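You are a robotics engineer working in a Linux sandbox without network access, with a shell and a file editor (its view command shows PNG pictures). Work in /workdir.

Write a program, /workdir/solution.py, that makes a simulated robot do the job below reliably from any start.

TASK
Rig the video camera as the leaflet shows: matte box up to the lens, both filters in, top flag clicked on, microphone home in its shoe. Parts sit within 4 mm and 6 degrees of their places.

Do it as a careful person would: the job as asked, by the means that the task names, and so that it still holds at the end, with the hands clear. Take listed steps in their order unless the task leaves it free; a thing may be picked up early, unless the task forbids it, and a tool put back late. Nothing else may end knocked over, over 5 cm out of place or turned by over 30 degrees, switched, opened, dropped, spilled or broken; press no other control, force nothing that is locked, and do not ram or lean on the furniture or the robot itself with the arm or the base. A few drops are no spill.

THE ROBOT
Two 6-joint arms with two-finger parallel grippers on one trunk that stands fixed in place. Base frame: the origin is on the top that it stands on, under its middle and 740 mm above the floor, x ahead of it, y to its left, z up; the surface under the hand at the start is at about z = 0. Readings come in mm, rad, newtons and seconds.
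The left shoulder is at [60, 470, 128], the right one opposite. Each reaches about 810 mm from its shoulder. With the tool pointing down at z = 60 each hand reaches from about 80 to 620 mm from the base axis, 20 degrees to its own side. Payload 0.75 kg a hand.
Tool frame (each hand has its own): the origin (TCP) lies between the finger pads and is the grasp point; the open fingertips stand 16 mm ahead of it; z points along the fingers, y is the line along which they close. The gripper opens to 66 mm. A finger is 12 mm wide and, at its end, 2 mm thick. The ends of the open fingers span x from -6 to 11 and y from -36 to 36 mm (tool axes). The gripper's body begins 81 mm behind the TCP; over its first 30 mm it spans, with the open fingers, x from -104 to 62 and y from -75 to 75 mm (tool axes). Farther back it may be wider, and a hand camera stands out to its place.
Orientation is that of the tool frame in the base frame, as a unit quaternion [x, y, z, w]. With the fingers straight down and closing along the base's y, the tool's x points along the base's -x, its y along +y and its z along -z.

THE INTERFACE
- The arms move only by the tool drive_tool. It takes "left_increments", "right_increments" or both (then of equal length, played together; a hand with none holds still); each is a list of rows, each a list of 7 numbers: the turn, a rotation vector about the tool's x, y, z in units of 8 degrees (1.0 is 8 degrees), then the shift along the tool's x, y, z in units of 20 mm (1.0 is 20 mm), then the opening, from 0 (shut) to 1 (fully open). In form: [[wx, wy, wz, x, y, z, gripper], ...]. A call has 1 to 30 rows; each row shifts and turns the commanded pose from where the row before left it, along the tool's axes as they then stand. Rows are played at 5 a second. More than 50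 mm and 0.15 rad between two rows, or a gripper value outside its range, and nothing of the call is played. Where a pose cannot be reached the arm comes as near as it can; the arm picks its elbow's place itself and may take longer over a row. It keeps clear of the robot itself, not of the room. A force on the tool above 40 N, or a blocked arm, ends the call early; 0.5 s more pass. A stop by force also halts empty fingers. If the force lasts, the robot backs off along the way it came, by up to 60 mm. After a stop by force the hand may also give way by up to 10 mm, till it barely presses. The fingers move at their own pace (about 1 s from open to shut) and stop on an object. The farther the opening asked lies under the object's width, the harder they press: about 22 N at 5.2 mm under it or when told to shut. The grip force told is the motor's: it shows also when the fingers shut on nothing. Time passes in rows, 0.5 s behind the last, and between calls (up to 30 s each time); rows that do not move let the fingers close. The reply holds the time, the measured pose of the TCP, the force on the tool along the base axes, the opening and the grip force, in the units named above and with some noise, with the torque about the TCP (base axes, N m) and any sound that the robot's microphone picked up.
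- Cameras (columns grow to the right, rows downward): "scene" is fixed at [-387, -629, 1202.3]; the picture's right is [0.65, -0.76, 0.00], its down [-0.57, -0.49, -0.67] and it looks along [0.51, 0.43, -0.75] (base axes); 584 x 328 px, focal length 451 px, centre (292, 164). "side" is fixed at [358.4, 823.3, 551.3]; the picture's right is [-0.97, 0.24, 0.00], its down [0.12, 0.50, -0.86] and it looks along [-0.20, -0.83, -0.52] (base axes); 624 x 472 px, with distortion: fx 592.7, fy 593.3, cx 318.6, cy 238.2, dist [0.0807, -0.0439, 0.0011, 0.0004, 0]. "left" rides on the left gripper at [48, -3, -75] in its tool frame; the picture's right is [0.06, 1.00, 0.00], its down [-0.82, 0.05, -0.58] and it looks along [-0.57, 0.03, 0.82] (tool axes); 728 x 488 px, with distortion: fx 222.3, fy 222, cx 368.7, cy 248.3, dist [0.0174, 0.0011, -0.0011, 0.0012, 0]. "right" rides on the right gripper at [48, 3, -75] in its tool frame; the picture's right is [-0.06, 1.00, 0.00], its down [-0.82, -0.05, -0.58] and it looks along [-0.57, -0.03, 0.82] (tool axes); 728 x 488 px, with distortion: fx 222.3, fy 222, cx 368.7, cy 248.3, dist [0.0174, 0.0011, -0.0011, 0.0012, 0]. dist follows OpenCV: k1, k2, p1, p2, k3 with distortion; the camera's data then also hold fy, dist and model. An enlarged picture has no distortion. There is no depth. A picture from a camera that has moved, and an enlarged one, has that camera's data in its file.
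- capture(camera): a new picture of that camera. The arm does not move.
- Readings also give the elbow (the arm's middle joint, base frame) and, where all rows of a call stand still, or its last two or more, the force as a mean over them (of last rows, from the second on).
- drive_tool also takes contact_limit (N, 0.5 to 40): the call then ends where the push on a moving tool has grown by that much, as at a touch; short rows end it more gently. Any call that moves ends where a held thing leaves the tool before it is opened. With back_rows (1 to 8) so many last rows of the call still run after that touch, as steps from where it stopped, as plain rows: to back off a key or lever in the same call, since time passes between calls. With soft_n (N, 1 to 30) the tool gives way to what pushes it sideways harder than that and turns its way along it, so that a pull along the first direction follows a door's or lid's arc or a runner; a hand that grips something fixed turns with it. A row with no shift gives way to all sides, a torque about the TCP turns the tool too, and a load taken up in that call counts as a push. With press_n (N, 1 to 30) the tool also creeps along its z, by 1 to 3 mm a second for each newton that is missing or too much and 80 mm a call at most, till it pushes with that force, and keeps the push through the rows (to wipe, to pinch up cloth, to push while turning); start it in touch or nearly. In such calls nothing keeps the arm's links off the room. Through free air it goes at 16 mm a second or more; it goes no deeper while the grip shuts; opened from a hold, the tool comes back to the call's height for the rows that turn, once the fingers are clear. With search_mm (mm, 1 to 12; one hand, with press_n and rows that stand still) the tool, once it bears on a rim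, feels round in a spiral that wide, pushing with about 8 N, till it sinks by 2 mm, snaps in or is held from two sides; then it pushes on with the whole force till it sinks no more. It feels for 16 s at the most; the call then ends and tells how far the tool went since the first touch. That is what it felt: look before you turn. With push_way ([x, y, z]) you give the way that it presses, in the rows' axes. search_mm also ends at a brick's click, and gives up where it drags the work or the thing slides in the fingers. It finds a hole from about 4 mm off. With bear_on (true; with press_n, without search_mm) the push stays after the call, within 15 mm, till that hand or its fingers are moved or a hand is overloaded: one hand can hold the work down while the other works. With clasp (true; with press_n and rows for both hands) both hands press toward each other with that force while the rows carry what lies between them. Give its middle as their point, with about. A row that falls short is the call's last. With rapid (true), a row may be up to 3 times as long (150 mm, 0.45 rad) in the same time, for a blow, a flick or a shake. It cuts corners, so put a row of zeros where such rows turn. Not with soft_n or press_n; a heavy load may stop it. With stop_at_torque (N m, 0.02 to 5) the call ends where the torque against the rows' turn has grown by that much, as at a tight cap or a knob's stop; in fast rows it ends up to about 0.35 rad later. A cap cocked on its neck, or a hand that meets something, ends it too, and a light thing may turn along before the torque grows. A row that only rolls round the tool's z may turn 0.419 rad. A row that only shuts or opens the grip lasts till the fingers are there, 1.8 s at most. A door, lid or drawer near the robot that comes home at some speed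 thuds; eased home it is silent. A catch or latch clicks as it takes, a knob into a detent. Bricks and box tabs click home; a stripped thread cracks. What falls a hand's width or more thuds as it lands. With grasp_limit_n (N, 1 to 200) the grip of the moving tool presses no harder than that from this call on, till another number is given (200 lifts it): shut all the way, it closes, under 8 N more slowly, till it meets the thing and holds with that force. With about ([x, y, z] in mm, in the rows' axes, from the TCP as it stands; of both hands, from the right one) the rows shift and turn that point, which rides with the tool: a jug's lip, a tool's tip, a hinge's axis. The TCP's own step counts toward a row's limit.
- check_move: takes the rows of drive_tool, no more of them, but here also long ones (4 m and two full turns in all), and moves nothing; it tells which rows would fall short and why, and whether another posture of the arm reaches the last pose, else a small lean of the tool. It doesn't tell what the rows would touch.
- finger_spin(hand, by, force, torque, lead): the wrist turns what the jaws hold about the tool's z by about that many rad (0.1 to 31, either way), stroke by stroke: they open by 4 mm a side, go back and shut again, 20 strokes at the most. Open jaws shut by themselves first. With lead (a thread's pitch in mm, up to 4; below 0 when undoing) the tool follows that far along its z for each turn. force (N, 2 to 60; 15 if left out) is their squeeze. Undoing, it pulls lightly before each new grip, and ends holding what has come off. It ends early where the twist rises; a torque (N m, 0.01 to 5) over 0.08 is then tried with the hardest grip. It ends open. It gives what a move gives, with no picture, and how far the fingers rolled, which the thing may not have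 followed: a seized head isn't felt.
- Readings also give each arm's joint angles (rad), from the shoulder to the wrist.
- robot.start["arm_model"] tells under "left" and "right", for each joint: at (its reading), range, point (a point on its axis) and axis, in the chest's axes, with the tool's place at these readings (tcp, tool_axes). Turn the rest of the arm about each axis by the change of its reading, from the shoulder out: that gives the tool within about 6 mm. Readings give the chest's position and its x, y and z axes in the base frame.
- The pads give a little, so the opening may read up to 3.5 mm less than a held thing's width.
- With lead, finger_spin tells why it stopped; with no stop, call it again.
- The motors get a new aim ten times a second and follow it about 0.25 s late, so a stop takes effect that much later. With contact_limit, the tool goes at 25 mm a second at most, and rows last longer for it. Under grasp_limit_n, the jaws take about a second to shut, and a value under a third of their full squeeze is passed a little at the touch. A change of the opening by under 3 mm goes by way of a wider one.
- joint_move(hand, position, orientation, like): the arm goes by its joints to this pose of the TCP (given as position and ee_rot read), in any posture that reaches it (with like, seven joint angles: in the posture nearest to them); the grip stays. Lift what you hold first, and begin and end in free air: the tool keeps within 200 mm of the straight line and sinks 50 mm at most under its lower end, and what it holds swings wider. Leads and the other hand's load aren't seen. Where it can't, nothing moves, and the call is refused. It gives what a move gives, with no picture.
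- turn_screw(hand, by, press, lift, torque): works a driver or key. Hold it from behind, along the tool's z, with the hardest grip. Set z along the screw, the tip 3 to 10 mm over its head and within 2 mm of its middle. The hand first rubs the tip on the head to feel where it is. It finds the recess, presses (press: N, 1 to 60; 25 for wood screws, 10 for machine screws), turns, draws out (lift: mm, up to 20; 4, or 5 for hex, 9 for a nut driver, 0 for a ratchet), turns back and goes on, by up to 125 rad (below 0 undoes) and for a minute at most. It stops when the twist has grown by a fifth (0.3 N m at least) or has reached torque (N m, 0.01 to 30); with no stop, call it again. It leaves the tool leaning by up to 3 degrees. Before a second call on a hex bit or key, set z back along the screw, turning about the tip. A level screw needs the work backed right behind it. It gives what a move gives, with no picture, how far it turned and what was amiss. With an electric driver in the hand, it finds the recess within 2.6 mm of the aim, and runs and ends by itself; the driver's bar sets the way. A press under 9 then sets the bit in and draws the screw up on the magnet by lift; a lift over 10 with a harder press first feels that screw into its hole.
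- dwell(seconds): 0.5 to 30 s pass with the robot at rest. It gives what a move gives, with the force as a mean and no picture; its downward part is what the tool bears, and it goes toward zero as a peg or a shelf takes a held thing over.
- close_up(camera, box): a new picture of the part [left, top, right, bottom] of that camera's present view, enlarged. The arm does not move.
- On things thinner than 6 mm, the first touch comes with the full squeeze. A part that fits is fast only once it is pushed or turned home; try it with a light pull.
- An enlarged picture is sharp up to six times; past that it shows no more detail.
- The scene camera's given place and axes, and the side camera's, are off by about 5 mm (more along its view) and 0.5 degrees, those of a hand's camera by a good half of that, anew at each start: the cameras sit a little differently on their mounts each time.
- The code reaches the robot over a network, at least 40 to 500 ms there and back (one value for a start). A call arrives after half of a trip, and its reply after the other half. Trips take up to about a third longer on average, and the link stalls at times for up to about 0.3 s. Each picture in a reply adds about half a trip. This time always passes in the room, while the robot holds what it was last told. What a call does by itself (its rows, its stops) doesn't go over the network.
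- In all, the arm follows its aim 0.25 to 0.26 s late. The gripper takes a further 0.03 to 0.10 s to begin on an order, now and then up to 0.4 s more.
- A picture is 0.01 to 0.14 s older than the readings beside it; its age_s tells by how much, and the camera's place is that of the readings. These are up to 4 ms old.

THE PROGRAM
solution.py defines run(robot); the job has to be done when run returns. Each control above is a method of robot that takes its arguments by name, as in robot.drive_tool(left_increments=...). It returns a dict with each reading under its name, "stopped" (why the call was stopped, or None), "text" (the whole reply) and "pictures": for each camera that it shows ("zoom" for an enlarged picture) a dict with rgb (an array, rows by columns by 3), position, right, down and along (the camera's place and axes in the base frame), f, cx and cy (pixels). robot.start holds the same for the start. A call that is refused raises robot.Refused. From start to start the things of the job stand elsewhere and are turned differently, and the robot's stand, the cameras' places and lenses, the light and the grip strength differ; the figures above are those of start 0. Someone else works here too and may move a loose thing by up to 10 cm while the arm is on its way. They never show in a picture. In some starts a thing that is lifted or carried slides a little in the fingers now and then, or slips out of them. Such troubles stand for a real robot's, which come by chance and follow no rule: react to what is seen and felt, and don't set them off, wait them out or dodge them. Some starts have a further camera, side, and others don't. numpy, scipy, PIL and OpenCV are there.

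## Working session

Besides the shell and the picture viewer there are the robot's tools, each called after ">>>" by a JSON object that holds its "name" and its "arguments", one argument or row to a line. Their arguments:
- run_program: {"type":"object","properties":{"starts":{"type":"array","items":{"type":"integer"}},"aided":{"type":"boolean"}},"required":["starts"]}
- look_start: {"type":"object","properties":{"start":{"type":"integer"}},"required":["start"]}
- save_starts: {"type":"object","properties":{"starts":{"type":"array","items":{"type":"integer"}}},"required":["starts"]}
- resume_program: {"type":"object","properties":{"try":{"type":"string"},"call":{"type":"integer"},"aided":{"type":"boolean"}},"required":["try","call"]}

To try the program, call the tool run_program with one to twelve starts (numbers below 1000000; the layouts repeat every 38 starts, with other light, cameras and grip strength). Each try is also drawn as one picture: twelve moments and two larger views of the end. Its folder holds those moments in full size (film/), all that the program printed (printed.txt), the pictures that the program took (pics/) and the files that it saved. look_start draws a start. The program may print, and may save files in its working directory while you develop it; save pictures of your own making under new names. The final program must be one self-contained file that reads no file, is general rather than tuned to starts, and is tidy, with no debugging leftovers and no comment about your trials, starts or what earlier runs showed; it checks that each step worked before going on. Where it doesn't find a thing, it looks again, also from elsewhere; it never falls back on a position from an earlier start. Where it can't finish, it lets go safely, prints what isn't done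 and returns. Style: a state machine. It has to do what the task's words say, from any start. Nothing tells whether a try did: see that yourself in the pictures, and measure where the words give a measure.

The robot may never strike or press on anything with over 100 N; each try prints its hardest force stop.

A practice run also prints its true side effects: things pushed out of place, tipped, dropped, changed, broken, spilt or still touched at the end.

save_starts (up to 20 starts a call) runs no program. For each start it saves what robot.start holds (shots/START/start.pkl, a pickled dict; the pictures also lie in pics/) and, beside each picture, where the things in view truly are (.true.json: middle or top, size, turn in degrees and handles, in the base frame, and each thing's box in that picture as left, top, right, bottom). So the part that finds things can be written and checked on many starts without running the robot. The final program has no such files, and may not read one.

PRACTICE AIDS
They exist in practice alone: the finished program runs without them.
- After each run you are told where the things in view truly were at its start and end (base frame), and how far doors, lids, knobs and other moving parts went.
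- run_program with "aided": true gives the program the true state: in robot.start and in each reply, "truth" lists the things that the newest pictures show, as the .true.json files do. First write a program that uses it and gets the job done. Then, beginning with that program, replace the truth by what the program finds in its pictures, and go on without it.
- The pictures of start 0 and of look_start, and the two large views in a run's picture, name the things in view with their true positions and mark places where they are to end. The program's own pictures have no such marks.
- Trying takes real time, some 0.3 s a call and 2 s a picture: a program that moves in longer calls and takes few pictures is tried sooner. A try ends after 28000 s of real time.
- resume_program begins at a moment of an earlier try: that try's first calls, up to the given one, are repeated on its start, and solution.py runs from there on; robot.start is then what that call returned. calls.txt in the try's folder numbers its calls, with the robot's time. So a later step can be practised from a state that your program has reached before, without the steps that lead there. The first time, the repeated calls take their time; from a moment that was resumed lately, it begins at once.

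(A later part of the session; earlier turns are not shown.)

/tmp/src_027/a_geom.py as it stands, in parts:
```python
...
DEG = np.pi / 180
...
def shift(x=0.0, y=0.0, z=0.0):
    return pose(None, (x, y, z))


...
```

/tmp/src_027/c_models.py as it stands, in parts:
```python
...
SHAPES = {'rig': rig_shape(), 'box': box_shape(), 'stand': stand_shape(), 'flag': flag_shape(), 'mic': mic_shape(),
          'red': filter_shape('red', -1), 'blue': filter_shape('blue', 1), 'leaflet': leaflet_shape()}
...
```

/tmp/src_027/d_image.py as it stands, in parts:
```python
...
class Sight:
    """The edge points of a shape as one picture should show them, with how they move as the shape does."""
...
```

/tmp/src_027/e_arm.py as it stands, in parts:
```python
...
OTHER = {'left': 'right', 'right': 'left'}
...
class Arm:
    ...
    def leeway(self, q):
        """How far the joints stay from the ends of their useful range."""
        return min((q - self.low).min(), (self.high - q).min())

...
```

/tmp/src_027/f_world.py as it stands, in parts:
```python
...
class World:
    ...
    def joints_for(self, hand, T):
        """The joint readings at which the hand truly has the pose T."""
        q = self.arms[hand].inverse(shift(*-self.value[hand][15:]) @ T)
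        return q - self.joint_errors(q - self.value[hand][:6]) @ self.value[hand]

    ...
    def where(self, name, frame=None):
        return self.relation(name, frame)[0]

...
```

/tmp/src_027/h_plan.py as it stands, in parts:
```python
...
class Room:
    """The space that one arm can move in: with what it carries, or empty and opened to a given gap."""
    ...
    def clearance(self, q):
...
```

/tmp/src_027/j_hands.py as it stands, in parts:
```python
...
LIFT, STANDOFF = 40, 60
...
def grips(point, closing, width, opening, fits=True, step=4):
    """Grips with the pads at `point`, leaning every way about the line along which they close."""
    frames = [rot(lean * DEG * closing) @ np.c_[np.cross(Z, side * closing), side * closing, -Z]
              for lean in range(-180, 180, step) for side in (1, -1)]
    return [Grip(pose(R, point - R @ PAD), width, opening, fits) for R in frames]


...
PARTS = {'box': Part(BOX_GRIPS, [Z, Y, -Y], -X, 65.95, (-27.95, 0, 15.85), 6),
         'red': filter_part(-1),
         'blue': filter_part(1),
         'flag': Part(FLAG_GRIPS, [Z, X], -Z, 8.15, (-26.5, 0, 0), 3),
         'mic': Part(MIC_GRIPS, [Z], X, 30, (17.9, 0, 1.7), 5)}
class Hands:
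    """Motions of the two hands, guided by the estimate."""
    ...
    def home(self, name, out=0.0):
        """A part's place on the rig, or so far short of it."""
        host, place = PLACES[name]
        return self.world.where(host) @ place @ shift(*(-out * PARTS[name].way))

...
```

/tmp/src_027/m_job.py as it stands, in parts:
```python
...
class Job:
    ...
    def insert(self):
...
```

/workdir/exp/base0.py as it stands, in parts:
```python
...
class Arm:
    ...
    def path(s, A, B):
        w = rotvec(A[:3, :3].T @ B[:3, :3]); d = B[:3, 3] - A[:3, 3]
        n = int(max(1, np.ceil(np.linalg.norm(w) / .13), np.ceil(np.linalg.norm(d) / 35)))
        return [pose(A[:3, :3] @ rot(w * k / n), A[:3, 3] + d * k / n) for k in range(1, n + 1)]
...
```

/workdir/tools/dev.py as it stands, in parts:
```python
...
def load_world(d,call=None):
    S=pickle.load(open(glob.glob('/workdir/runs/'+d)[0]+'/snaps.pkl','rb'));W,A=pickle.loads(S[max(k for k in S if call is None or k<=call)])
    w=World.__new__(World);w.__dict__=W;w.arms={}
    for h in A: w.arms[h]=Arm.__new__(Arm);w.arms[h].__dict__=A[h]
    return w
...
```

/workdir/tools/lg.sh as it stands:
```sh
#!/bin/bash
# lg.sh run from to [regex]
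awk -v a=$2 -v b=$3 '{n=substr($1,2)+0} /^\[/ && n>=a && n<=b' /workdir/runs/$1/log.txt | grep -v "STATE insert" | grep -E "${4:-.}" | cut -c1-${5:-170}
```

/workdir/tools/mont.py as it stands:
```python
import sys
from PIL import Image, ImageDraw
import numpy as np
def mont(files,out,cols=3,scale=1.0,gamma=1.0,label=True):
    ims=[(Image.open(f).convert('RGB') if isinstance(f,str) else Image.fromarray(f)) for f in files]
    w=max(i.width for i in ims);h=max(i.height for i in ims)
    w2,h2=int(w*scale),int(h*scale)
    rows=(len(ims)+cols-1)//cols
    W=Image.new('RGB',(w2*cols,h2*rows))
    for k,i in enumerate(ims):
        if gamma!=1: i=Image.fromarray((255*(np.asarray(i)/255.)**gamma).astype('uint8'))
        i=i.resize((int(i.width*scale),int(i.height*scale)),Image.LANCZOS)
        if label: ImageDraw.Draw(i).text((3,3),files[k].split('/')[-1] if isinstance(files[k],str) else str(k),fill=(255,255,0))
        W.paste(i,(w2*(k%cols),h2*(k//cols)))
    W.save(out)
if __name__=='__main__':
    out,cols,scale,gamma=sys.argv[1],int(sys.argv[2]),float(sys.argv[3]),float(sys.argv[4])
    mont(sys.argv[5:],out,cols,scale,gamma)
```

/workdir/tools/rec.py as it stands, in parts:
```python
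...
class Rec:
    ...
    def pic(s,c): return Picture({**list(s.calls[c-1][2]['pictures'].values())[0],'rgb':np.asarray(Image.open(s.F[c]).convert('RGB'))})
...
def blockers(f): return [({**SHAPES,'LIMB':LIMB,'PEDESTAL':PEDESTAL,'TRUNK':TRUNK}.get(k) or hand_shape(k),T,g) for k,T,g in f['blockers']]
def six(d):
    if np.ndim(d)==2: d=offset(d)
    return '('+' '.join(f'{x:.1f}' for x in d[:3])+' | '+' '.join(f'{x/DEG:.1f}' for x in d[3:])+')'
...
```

```bash
cd /workdir; python3 tools/ov.py 027_start78 2 0.8 17 18; cp view/a.png view/b.png;  python3 tools/ov.py 027_start96 3 0.7 230 232 234; python3 tools/mont.py view/a.png 1 1 1 view/b.png view/a.png; cat > /tmp/t.py <<'E'
import sys;sys.path.insert(0,'/workdir/tools')
from rec import *
V=[]
for d in sorted(glob.glob('/workdir/runs/0[12][27]_*'))+sorted(glob.glob('/workdir/runs/01[89]_*')):
    try: w=load_world(d.split('/')[-1])
    except Exception as e: continue
    for h in OTHER:
        V.append(w.value[h][:6]/DEG)
    L=[l for l in open(d+'/log.txt') if ' rig q' in l]
    f=[next((l.split('fit')[1].split('(')[0] for l in L if 'fit '+h in l),'') for h in OTHER]
    print(d.split('/')[-1],*f)
V=np.array(V);print(V.mean(0),V.std(0),abs(V).max(0))
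E
python3 /tmp/t.py
```

```text
017_start10  left rig q0.82 n352 s1   right rig q0.83 n600 s2 
017_start11  left rig q0.86 n541 s1   right rig q0.81 n289 s0 
017_start2  left rig q0.28 n383 s9   right rig q0.77 n600 s4 
017_start30  left rig q0.80 n600 s1   right rig q0.77 n600 s3 
017_start7  left rig q0.88 n207 s3   right rig q0.75 n596 s1 
017_start9  left rig q0.87 n403 s1   right rig q0.92 n144 s1 
022_start36  left rig q0.78 n436 s2   right rig q0.77 n600 s4 
022_start37  left rig q0.70 n255 s2   right rig q0.76 n549 s1 
022_start40  left rig q0.24 n297 s23   right rig q0.81 n600 s3 
022_start48  left rig q0.72 n510 s2   right rig q0.82 n600 s1 
022_start49  left rig q0.81 n600 s1   right rig q0.89 n275 s0 
022_start54  left rig q0.77 n600 s3   right rig q0.05 n600 s14 
022_start59  left rig q0.63 n501 s1   right rig q0.76 n323 s1 
022_start62  left rig q0.76 n425 s1   right rig q0.75 n566 s1 
022_start64  left rig q0.21 n141 s5   right rig q0.77 n542 s0 
022_start69  left rig q0.78 n78 s1   right rig q0.90 n48 s2 
022_start71  left rig q0.69 n188 s1   right rig q0.76 n581 s2 
022_start72  left rig q0.67 n436 s4   right rig q0.88 n329 s2 
027_start100  left rig q0.86 n408 s1   right rig q0.77 n600 s1 
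027_start104  left rig q0.74 n49 s2   right rig q0.61 n288 s14 
027_start107  left rig q0.84 n187 s2   right rig q0.90 n166 s4 
027_start109  left rig q0.71 n251 s3   right rig q0.75 n545 s1 
027_start78  left rig q0.22 n292 s24   right rig q0.78 n600 s27 
027_start79  left rig q0.76 n600 s1   right rig q0.82 n497 s1 
027_start86  left rig q0.75 n409 s1   right rig q0.83 n600 s2 
027_start88  left rig q0.76 n387 s6   right rig q0.83 n477 s2 
027_start92  left rig q0.75 n600 s5   right rig q0.04 n600 s13 
027_start94  left rig q0.75 n600 s0   right rig q0.82 n600 s4 
027_start96  left rig q0.79 n375 s6   right rig q0.83 n480 s0 
027_start97  left rig q0.66 n439 s3   right rig q0.81 n345 s6 
018_start10  left rig q0.78 n375 s3   right rig q0.82 n600 s2 
018_start12  left rig q0.72 n245 s3   right rig q0.81 n500 s3 
018_start16  left rig q0.79 n600 s3   right rig q0.06 n600 s12 
018_start18  left rig q0.78 n600 s0   right rig q0.83 n600 s5 
018_start20  left rig q0.76 n269 s4   right rig q0.80 n542 s0 
018_start21  left rig q0.74 n558 s2   right rig q0.88 n322 s2 
018_start28  left rig q0.48 n65 s1   right rig q0.20 n38 s26 
018_start30  left rig q0.82 n600 s2   right rig q0.79 n600 s3 
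019_start10  left rig q0.76 n372 s1   right rig q0.83 n600 s2 
019_start13  left rig q0.85 n239 s2   right rig q0.91 n77 s0 
019_start15  left rig q0.84 n509 s13   right rig q0.82 n600 s3 
019_start16  left rig q0.79 n600 s3   right rig q0.07 n600 s11 
019_start17  left rig q0.79 n600 s4   right rig q0.79 n580 s4 
019_start22  left rig q0.67 n95 s2   right rig q0.92 n58 s0 
019_start23  left rig q0.14 n206 s1   right rig q0.91 n87 s1 
019_start24  left rig q0.86 n338 s0   right rig q0.94 n52 s4 
019_start30  left rig q0.81 n600 s2   right rig q0.80 n600 s3 
019_start32  left rig q0.75 n477 s4   right rig q0.77 n177 s4 
[-0.01  0.18 -0.12 -0.09 -0.02 -0.39] [0.89 0.32 0.4  2.95 1.42 2.34] [2.92 1.16 1.06 9.81 3.83 7.12]
```

View /workdir/view/a.png

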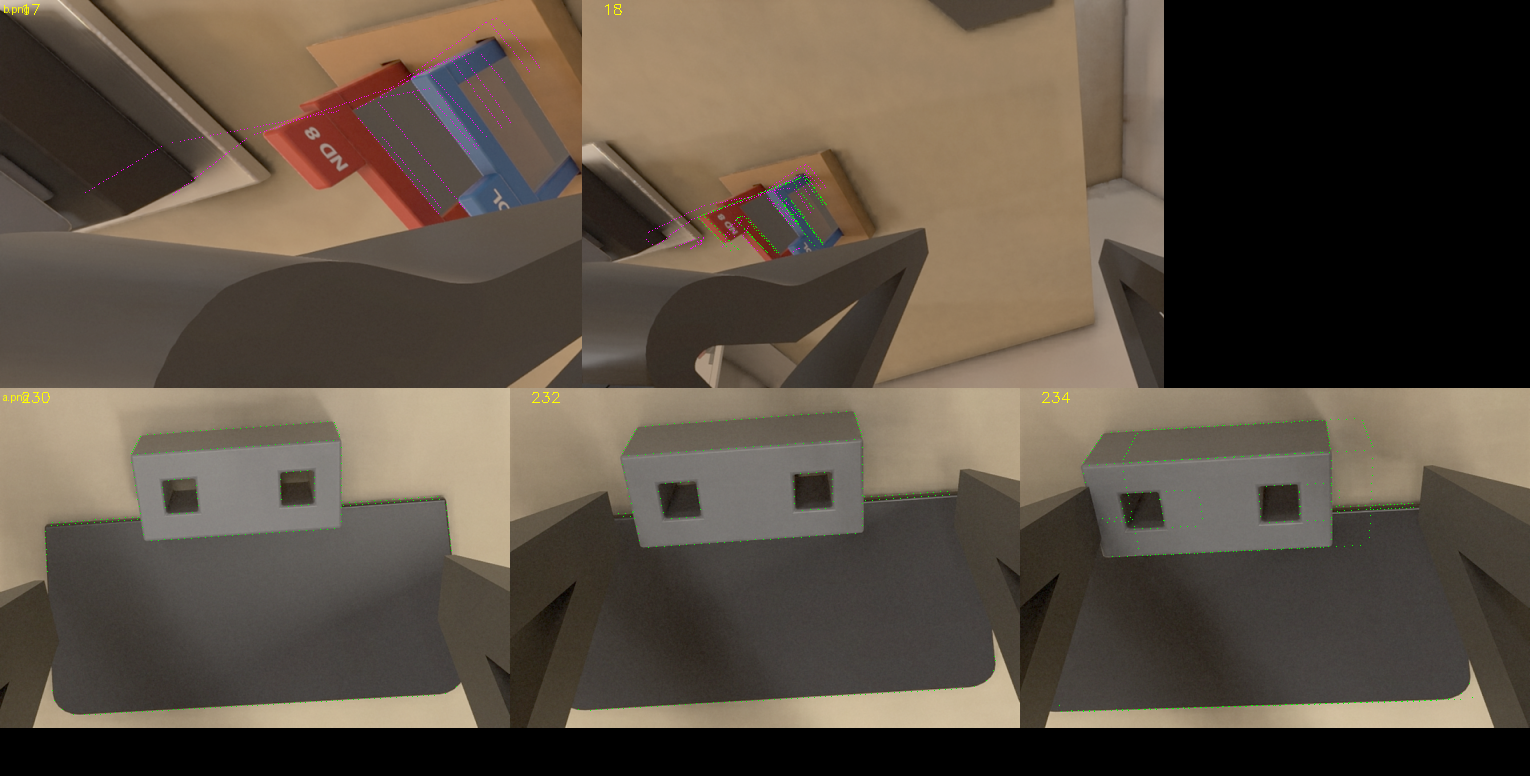

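```bash
cd /workdir; cat > /tmp/t.py <<'E'
import sys;sys.path.insert(0,'/workdir/tools')
from rec import *
w=load_world('027_start107',273);H=Hands(w,None)
hand='right';name='flag'
g=PARTS['flag'].grips[0]._replace(pose=w.where(hand,name))
print(six(g.pose),six(w.where(name)))
arm=w.arms[hand]
for T in (w.where(name),H.home(name),shift(z=LIFT)@w.where(name),H.home(name,16)):
    q=w.joints_for(hand,T@g.pose);print(q,arm.leeway(q),Room(w,hand,g.opening,alone=True).clearance(q),Room(w,hand,g.width+6,alone=True).clearance(q))
print(arm.low,arm.high)
E
python3 /tmp/t.py;  tools/lg.sh 027_start109 225 262 "STATE|PLAN|SETB|HUNCH|fit right flag"; tools/lg.sh 027_start97 280 380 "STATE|PLAN|SETB|HUNCH"; tail -1 runs/027*/log.txt
```

```text
(-31.9 -0.2 20.1 | -178.5 0.1 -12.7) (310.7 -61.4 210.3 | 5.8 6.8 -89.5)
[ 1.    0.6   0.65  0.09  1.91 -0.54] 0.15063162735667962 28.0 28.0
[ 1.03  0.7   0.65  0.02  1.93 -0.53] 0.150639882367197 4.677163938439918 4.773098263892166
[ 1.    0.77  0.19  0.09  2.2  -0.55] -0.30862369921612853 28.0 28.0
[ 1.03  0.74  0.53  0.01  2.02 -0.54] 0.031421937753870643 12.512229014384033 12.512229014384033
[-2.95 -1.72  0.5  -2.95  0.2  -2.95] [2.95 1.12 3.01 2.95 2.1  2.95]
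[226 448s] STATE choose blue
[226 448s] STATE plan flag
[230 458s] PLAN [230] +Z0(130,-328,8) ? r18 lean6 >+Z0(240,-200,8)
[230 458s] STATE approach flag
[232 462s]   fit right flag q0.85 n268 s1 (0.5 -1.1 0.3 | 0.1 0.0 -0.1) 
[234 466s]   fit right flag q0.85 n255 s1 (-0.4 -0.4 0.1 | 0.1 -0.1 -0.1) 
[236 470s]   fit right flag q0.81 n228 s0 (0.4 0.0 0.4 | 0.0 -0.1 0.0) 
[237 473s] STATE grasp flag
[239 474s]   fit right flag q0.85 n202 s0 (-0.1 -0.1 0.1 | -0.0 0.2 -0.2) 
[239 474s] STATE lift flag right gap 17.20 (0.2 -0.1 -0.8 | -0.2 0.1 -0.0)
[241 480s]   fit right flag q0.88 n217 s0 (-0.0 0.0 -0.1 | 0.1 -0.0 -0.0) 
[241 480s] STATE set_down flag right gap 17.20 (0.2 -0.1 -0.9 | -0.2 0.1 -0.0)
[243 487s]   fit right flag q0.88 n248 s60 (0.0 -4.1 -16.0 | -29.3 2.0 -0.9) 
[243 487s]   fit right flag q0.88 n249 s22 (0.0 -4.1 -16.0 | -29.3 2.0 -0.9) WIDE
[244 491s] SETBACK stopped in row 14 (right hand): the held thing left the tool; the commanded pose is now the measured one
[244 491s] STATE recover flag right gap 0.00 (-8.6 -0.7 -6.3 | -2.1 29.3 -1.1)
[250 504s] HUNCH right eye flag [ 237. -202.   24.] 0.87,0.75,1.00,n340:? 0.87,0.75,1.00,n341:? 0.72,0.75,1.00,n274!:? 0.72,0.75,1.00,n274!:? 0.68,0.77,1.00,n139!:?
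[253 513s] HUNCH right eye flag [ 235. -208.    7.] 0.89,0.99,1.00,n393:? 0.89,0.99,1.00,n393:? 0.89,0.99,1.00,n393:? 0.67,0.99,1.00,n323!:? 0.57,0.93,1.00,n169!:?
[253 513s] STATE survey flag
[258 522s]   fit right flag q0.91 n212 s3 (-1.4 -0.2 -1.2 | -0.2 -0.2 0.0) 
[258 522s] STATE choose flag
[258 522s] STATE plan flag
[260 527s] PLAN [260] +Z0(234,-207,7) ? r42 lean16 >fit
[260 527s] STATE approach flag
[262 532s]   fit right flag q0.75 n275 s2 (1.0 0.2 1.0 | -0.0 0.2 0.1) 
[290 480s] PLAN [290] +Z0(203,-369,8) ? r18 lean0 >+Z0(280,-240,8)
[290 480s] STATE approach flag
[298 496s] STATE grasp flag
[300 497s] STATE lift flag right gap 17.10 (-0.6 -0.0 0.9 | -0.2 0.0 -0.1)
[302 503s] STATE set_down flag right gap 17.10 (-0.6 -0.1 0.9 | -0.2 0.1 -0.1)
[307 521s] STATE choose flag
[307 521s] STATE plan flag
[310 529s] PLAN [310] +Z0(280,-240,8) ? r42 lean0 >fit
[310 529s] STATE approach flag
[314 538s] STATE relocate flag
[320 552s] HUNCH right eye flag [ 280. -240.    8.] 0.62,0.42,1.00,n109!:? 0.62,0.78,0.94,n151!:? 0.58,0.68,1.00,n135!:? 0.59,0.80,0.83,n115!:? 0.57,0.77,1.00,n132!:?
[325 566s] HUNCH right eye flag [ 458. -629.   55.] 0.66,0.82,1.00,n125!:? 0.62,0.54,1.00,n144!:? 0.60,0.43,1.00,n138!:? 0.59,0.37,1.00,n156!:? 0.58,0.61,1.00,n205:?
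[329 579s] HUNCH right eye flag [ 482. -627.   48.] 0.70,0.44,1.00,n157!:? 0.68,0.36,1.00,n102!:? 0.65,0.81,1.00,n106!:? 0.65,0.47,1.00,n212!:? 0.63,0.53,1.00,n168!:?
[333 596s] HUNCH right eye flag [ 548. -612.   36.] 0.73,0.90,1.00,n231:? 0.70,0.91,1.00,n220:? 0.68,0.82,1.00,n256!:? 0.64,0.88,1.00,n214:? 0.63,0.78,1.00,n202!:?
[336 606s] HUNCH right eye flag [ 584. -624.   59.] 0.66,0.64,1.00,n246!:? 0.63,0.48,0.99,n112!:? 0.65,0.45,0.71,n178:? 0.62,0.50,0.80,n258:? 0.61,0.57,0.99,n119!:?
[339 614s] HUNCH right eye flag [ 573. -646.   48.] 0.70,0.79,1.00,n201!:? 0.69,0.79,1.00,n226!:? 0.68,0.70,1.00,n129!:? 0.66,0.66,1.00,n131!:? 0.64,0.70,1.00,n141!:?
[342 626s] HUNCH right eye flag [ 557. -652.   46.] 0.77,0.15,1.00,n101!:? 0.77,0.35,1.00,n138!:? 0.66,0.32,1.00,n192!:? 0.63,0.29,1.00,n126!:? 0.63,0.39,1.00,n198!:?
[346 643s] HUNCH right eye flag [ 292. -627.    8.] 0.79,0.28,1.00,n198!:? 0.65,0.53,1.00,n196!:? 0.64,0.84,1.00,n137!:? 0.63,0.89,1.00,n123!:? 0.63,0.82,1.00,n117!:?
[349 651s] HUNCH right eye flag [ 268. -558.   36.] 0.55,0.42,1.00,n95!:? 0.42,0.34,1.00,n241:? 0.37,0.39,1.00,n222!:? 0.32,0.33,1.00,n138:? 0.31,0.38,1.00,n168!:?
[355 662s] HUNCH left eye flag [303. 412.  55.] 0.68,0.06,0.19,n31:? 0.53,0.36,0.52,n80!:? 0.49,0.20,0.63,n93!:? 0.50,0.07,0.25,n29:? 0.46,0.09,0.47,n83!:?
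[358 669s] HUNCH left eye flag [659.  31.   8.] 0.65,0.98,0.98,n288:? 0.61,0.88,0.80,n135!:? 0.57,1.00,1.00,n163!:? 0.55,1.00,1.00,n133!:? 0.55,0.97,1.00,n209!:?
[361 678s] HUNCH left eye flag [637. 110.  40.] 0.66,0.49,0.94,n165:? 0.63,0.40,1.00,n158!:? 0.63,0.59,1.00,n212:? 0.63,0.62,1.00,n248!:? 0.60,0.53,1.00,n168!:?
[364 685s] HUNCH left eye flag [614. 121.  69.] 0.16,0.01,0.96,n202:? 0.01,0.05,1.00,n291:?
[370 700s] HUNCH right eye flag [ 267. -296.    8.] 0.97,1.00,1.00,n289:? 0.97,1.00,1.00,n289:? 0.97,1.00,1.00,n288:? 0.84,1.00,1.00,n238!:? 0.84,1.00,1.00,n245!:?
[373 714s] HUNCH right eye flag [ 269. -295.    8.] 0.97,0.99,1.00,n260:? 0.97,0.99,1.00,n260:? 0.97,0.99,1.00,n260:? 0.74,0.98,1.00,n234!:? 0.67,0.95,1.00,n259!:?
[373 714s] STATE choose flag
[373 714s] STATE plan flag
[375 724s] PLAN [375] +Z0(268,-296,8) ? r42 lean0 >fit
[375 724s] STATE approach flagtail: option used in invalid context -- 1
```

```bash
cd /workdir; cat src/a_geom.py src/b_shape.py
```

```text
import collections
import functools
import itertools

import cv2
import numpy as np
from scipy.sparse.csgraph import dijkstra
from scipy.spatial import ConvexHull
from scipy.spatial.distance import cdist
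from scipy.spatial.transform import Rotation

# ---------------------------------------------------------------- geometry

X, Y, Z = np.eye(3)
DEG = np.pi / 180


def rot(v):
    return cv2.Rodrigues(np.asarray(v, float))[0]


def rotvec(R):
    return Rotation.from_matrix(R[:3, :3]).as_rotvec()


def pose(R=None, p=(0, 0, 0)):
    T = np.eye(4)
    if R is not None:
        T[:3, :3] = R
    T[:3, 3] = p
    return T


def shift(x=0.0, y=0.0, z=0.0):
    return pose(None, (x, y, z))


def turn(v):
    return pose(rot(v))


def inv(T):
    return pose(T[:3, :3].T, -T[:3, :3].T @ T[:3, 3])


def apply(T, P):
    return np.asarray(P, float) @ T[:3, :3].T + T[:3, 3]


def norm(v):
    return np.linalg.norm(v, axis=-1)


def unit(v):
    v = np.asarray(v, float)
    return v / np.maximum(norm(v), 1e-12)[..., None]


def nudge(d):
    """The pose of a shift and a rotation vector, given as six numbers."""
    return pose(rot(d[3:]), d[:3])


def offset(T):
    return np.r_[T[:3, 3], rotvec(T)]


def adjoint(T):
    """Carries a small motion from the axes of T to those that T is given in."""
    R = T[:3, :3]
    A = np.zeros((6, 6))
    A[:3, :3] = A[3:, 3:] = R
    A[:3, 3:] = np.cross(T[:3, 3], R.T).T
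    return A


def upright(up):
    """The shortest turn that brings a direction to the vertical."""
    axis = np.cross(up, Z)
    return turn(np.arccos(np.clip(up[2], -1, 1)) * (unit(axis) if axis.any() else Y))


def directions(n):
    """So many directions, spread evenly."""
    z, a = 1 - (2 * np.arange(n) + 1) / n, 2.39996 * np.arange(n)
    return np.c_[np.sqrt(1 - z * z) * np.cos(a), np.sqrt(1 - z * z) * np.sin(a), z]


def corners(*spans):
    return np.array(list(itertools.product(*spans)), float)


def spread6(mm, degrees):
    """Six standard deviations: three of place and three of turn."""
    return np.r_[np.broadcast_to(mm, 3), np.broadcast_to(degrees, 3) * DEG]


# ------------------------------------------------------------------ shapes

class Shape:
    """A rigid thing: convex solids that hide what lies behind them, and points along its edges."""

    STEP = 1.43

    def __init__(self):
        self.planes, self.hulls, self.paints, self.rows = [], [], [], []

    def solid(self, normals, points, paint):
        normals, points = np.array(normals, float), np.array(points, float)
        self.planes.append(np.c_[normals, (points @ normals.T).max(0)])
        self.hulls.append(points)
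        self.paints.append(paint)

    def hull(self, points, paint='black'):
        self.solid(np.unique(ConvexHull(points).equations[:, :3].round(3), axis=0), points, paint)

    def mark(self, at, along, out, spread, radius, weight, owner):
        """Edge points: the surface curves round `at` with `radius`, its normals within acos(spread) of `out`."""
        rows = np.empty((len(at), 14))
        rows[:, 0:3], rows[:, 3:6], rows[:, 6:9] = at, along, out
        rows[:, 9:] = spread, radius, weight, owner, len(self.rows)
        self.rows.append(rows)

    def line(self, a, b, out, spread=2.0, radius=0.0, weight=1.0, owner=-1):
        a, b = np.array(a, float), np.array(b, float)
        n = max(1, int((norm(b - a) - 1.1) / self.STEP))
        s = (np.arange(n)[:, None] + 1.0) / (n + 1)
        self.mark(a + s * (b - a), unit(b - a), out, spread, radius, weight, owner)

    def outline(self, points, out, weight=1.0):
        for a, b in zip(points, np.roll(points, -1, 0)):
            self.line(a, b, out, weight=weight)

    def ring(self, centre, axis, radius, lean=0.0, spread=2.0, weight=1.0, owner=-1):
        """A circle; the surface's normal there leans outward from the axis by `lean`."""
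        e = spokes(axis, max(10, int(2 * np.pi * radius / self.STEP)))
        out = np.cos(lean) * axis + np.sin(lean) * e
        self.mark(np.array(centre) + radius * e, np.cross(axis, e), out, spread, 0.0, weight, owner)

    def block(self, xs, ys, zs, paint, bevel=0.0, weight=1.0):
        spans = np.sort([xs, ys, zs], 1).astype(float)
        self.solid([X, -X, Y, -Y, Z, -Z], corners(*spans), paint)
        core = spans + [bevel, -bevel]
        for k, i, j in itertools.product(range(3), (0, 1), (0, 1)):
            u, v = (k + 1) % 3, (k + 2) % 3
            ends, out = np.empty((2, 3)), np.zeros(3)
            ends[:, k], ends[:, u], ends[:, v] = core[k], core[u, i], core[v, j]
            out[u], out[v] = 2 * i - 1, 2 * j - 1
            self.line(*ends, unit(out), 0.707, bevel, weight, len(self.planes) - 1)

    def turned(self, origin, axis, profile, paint, weight=1.0):
        """A convex turned part; the profile lists (place along the axis, radius)."""
        origin, e = np.array(origin, float), spokes(axis, 12)
        self.solid([*e, axis, -axis], np.vstack([origin + s * axis + r * e for s, r in profile]), paint)
        owner, leans = len(self.planes) - 1, [np.pi]
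        for (s0, r0), (s1, r1) in zip(profile, profile[1:]):
            leans.append(np.arctan2(s1 - s0, r0 - r1))
            for side in (1, -1) if r0 == r1 else ():
                self.line(origin + s0 * axis, origin + s1 * axis, side * e[0], -1.0, r0, weight, owner)
        for (s, r), a, b in zip(profile, leans, leans[1:] + [0.0]):
            self.ring(origin + s * axis, axis, r, (a + b) / 2, np.cos((a - b) / 2), weight, owner)

    def plate(self, polygon, zs, paint):
        """A convex polygon, counter-clockwise, drawn out along z."""
        a = np.c_[polygon, np.zeros(len(polygon))]
        b = np.roll(a, -1, 0)
        outs = unit(np.cross(b - a, Z))
        self.solid([*outs, Z, -Z], [*(a + zs[0] * Z), *(a + zs[1] * Z)], paint)
        for p, q, out in zip(a, b, outs):
            for z, side in zip(zs, (-Z, Z)):
                self.line(p + z * Z, q + z * Z, unit(out + side), 0.707, 0.0, 1.0, len(self.planes) - 1)

    def done(self):
        """Stacks the solids; where two meet, their edge is dropped if they are flush, and else faces the nook."""
        self.first = np.cumsum([0] + [len(p) for p in self.planes[:-1]])
        self.planes = np.vstack(self.planes)
        self.points = np.vstack(self.hulls)
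        self.low, self.high = self.points.min(0), self.points.max(0)
        self.middle = (self.low + self.high) / 2
        self.reach = norm(self.points - self.middle).max()
        rows = np.vstack(self.rows) if self.rows else np.zeros((0, 14))
        out, side = rows[:, 6:9], np.cross(rows[:, 3:6], rows[:, 6:9])
        apex = rows[:, :3] + 1.414 * rows[:, 10:11] * out
        around = np.array([out, side, -side])
        empty = np.array([self.depth(apex + 0.4 * d) <= 0 for d in around])
        square = abs(rows[:, 9] - 0.707) < 0.01
        nook = square & (empty.sum(0) == 1)
        rows[nook, :3], rows[nook, 6:9], rows[nook, 9:11] = apex[nook], (around * empty[..., None]).sum(0)[nook], (2, 0)
        rows[nook, 12] = -1
        self.rows = rows[(~square | empty.all(0) | nook) & (rows[:, 11] > 0)]
        return self

    def skin(self):
        """Points spread over the solids, for judging clearance."""
        share = np.linspace(0, 1, 9)[:, None, None, None]
        P = np.vstack([(share * h[:, None] + (1 - share) * h).reshape(-1, 3) for h in self.hulls])
        P = P[np.argsort(-norm(P - self.middle))]
        return P[np.unique(np.floor(P / (6 + 0.13 * self.reach)), axis=0, return_index=True)[1]]

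    def flesh(self):
        """For each kind of paint, points spread inside the solids that bear it."""
        random, found = np.random.default_rng(0), {}
        for hull, paint in zip(self.hulls, self.paints):
            count = int(np.prod(np.sort(np.ptp(hull, axis=0))[1:]) / 10)
            inside = random.dirichlet(np.full(len(hull), 2.5 / len(hull)), count) @ hull
            found.setdefault('plain' if paint in ('black', 'grey', 'steel') else paint, []).extend(inside)
        return {paint: random.permutation(P)[:32] for paint, P in found.items() if paint not in ('glass', 'wood')}

    def depth(self, P):
        """About how deep the points lie inside (negative outside)."""
        d = self.planes[:, 3] - P @ self.planes[:, :3].T
        return np.minimum.reduceat(d, self.first, 1).max(1)

    def entry(self, eye, P, grow):
        """For each point and solid, where on the way from the eye to the point the solid begins (inf: missed)."""
        den = (P - eye) @ self.planes[:, :3].T
        den[abs(den) < 1e-9] = 1e-9
        t = (self.planes[:, 3] + grow - self.planes[:, :3] @ eye) / den
        enter = np.maximum.reduceat(np.where(den < 0, t, -np.inf), self.first, 1)
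        leave = np.minimum.reduceat(np.where(den > 0, t, np.inf), self.first, 1)
        return np.where((enter < leave) & (enter > 0), enter, np.inf)

    def hit(self, eye, P, grow):
        """Where on the way from the eye to each point, 0 to 1, the shape begins (over 1: it is not in the way)."""
        ray, found = P - eye, np.full(len(P), np.inf)
        nearest = np.clip(ray @ (self.middle - eye) / (ray * ray).sum(1), 0, 1)
        close = norm(eye + nearest[:, None] * ray - self.middle) < self.reach + 2 * grow
        if close.any():
            found[close] = self.entry(eye, P[close], grow).min(1)
        return found

    def resting(self, up):
        """The pose in which the shape lies on the table with this direction of it upward."""
        T = upright(up)
        return shift(z=-apply(T, self.points)[:, 2].min()) @ T

    def contour(self, eye):
        """Where each edge point appears from the eye, whether it is on a silhouette, and whether it faces the eye."""
        at, along, out = self.rows[:, :3], self.rows[:, 3:6], self.rows[:, 6:9]
        spread, radius = self.rows[:, 9], self.rows[:, 10]
        back = eye - at
        back -= along * (back * along).sum(1)[:, None]
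        lean = np.minimum(radius / np.maximum(norm(back), 1e-6), 0.9)[:, None]
        back = unit(back)
        n = np.cross(along, back)
        n *= np.where((n * out).sum(1) < 0, -1, 1)[:, None]
        n = n * np.sqrt(1 - lean ** 2) + back * lean
        rim = (n * out).sum(1) >= spread
        front = (unit(eye - at) * out).sum(1) > 0.15 * (spread > 1)
        return at + radius[:, None] * np.where(rim[:, None], n, out), rim, rim | (front & (radius < 2) & (abs(spread - 0.97) > 0.035))

    def unhidden(self, eye, k, P):
        """Which of the edge points k, lying at P, no other solid of the shape hides."""
        hit = self.entry(eye, P, -0.12) < 1
        owner = self.rows[k, 12].astype(int)
        hit[np.flatnonzero(owner >= 0), owner[owner >= 0]] = False
        return ~hit.any(1)


def spokes(axis, n):
    u = unit(np.cross(axis, Y if abs(axis[1]) < 0.9 else X))
    a = 2 * np.pi * np.arange(n)[:, None] / n
    return np.cos(a) * u + np.sin(a) * np.cross(axis, u)
```

```bash
cd /workdir; cat > /tmp/t.py <<'E'
import sys;sys.path.insert(0,'/workdir/tools')
from rec import *
for d in sorted(glob.glob('/workdir/runs/027_*'))+sorted(glob.glob('/workdir/runs/022_*')):
    R=Rec(d.split('/')[-1]);V={'red':[],'blue':[]};last=None
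    for f in R.fits:
        if f['name'] in V and f['q']>.55 and f['n']>24 and f['call'] in R.F:
            if last!=f['call']: p=R.pic(f['call']);last=f['call']
            s=Sight(p,SHAPES[f['name']],f['T'],blockers(f))
            u,v=np.rint(np.vstack([s.uv+2*s.normal,s.uv-2*s.normal])).astype(int).T
            r,g,b=p.rgb[v,u].T
            V[f['name']].append((np.mean(r>2*g+5)-np.mean(b>1.3*r+5))*(1 if f['name']=='red' else -1))
    print(d[-8:],*[np.percentile(V[k],[0,5,50,100]) if V[k] else '' for k in V])
E
python3 /tmp/t.py
```

```text
start100 [0.26 0.3  0.44 0.88] [0.33 0.36 0.51 0.62]
start104 [0.19 0.29 0.59 0.76] [0.16 0.26 0.51 0.67]
start107 [0.25 0.26 0.53 0.8 ] [0.39 0.4  0.54 0.62]
start109 [0.46 0.47 0.54 0.72] [0.11 0.16 0.51 0.66]
_start78 [0.5  0.56 0.62 0.68] [0.26 0.3  0.53 0.69]
_start79 [-0.67 -0.66 -0.58 -0.38] [-0.7  -0.69 -0.61 -0.42]
_start86 [0.34 0.51 0.59 0.7 ] [0.46 0.47 0.58 0.74]
_start88 [0.45 0.51 0.61 0.76] [0.36 0.38 0.5  0.72]
_start92 [0.47 0.49 0.58 0.76] [0.27 0.32 0.56 0.71]
_start94 [0.47 0.57 0.62 0.71] [0.32 0.37 0.55 0.66]
_start96 [0.42 0.56 0.61 0.8 ] [0.43 0.46 0.57 0.67]
_start97 [0.37 0.39 0.55 0.84] [0.22 0.38 0.54 0.64]
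_start36 [0.28 0.32 0.54 0.8 ] [0.31 0.34 0.53 0.67]
_start37 [0.39 0.41 0.56 0.84] [0.08 0.17 0.35 0.62]
_start40 [0.48 0.49 0.58 0.74] [0.44 0.49 0.6  0.78]
_start48 [0.4  0.54 0.64 0.78] [0.22 0.39 0.54 0.72]
_start49 [0.52 0.54 0.61 0.76] [0.28 0.34 0.51 0.7 ]
_start54 [0.54 0.57 0.78 0.8 ] [0.24 0.25 0.25 0.26]
_start59 [0.4  0.47 0.59 0.82] [0.09 0.12 0.38 0.63]
_start62 [0.46 0.51 0.6  0.83] [-0.06  0.1   0.37  0.58]
_start64 [0.32 0.36 0.56 0.93] [0.21 0.22 0.47 0.57]
_start69 [0.44 0.45 0.56 0.79] [0.11 0.15 0.44 0.61]
_start71 [0.29 0.34 0.55 0.82] [0.25 0.25 0.54 0.64]
_start72 [0.31 0.39 0.56 0.91] [0.2  0.21 0.46 0.62]
```

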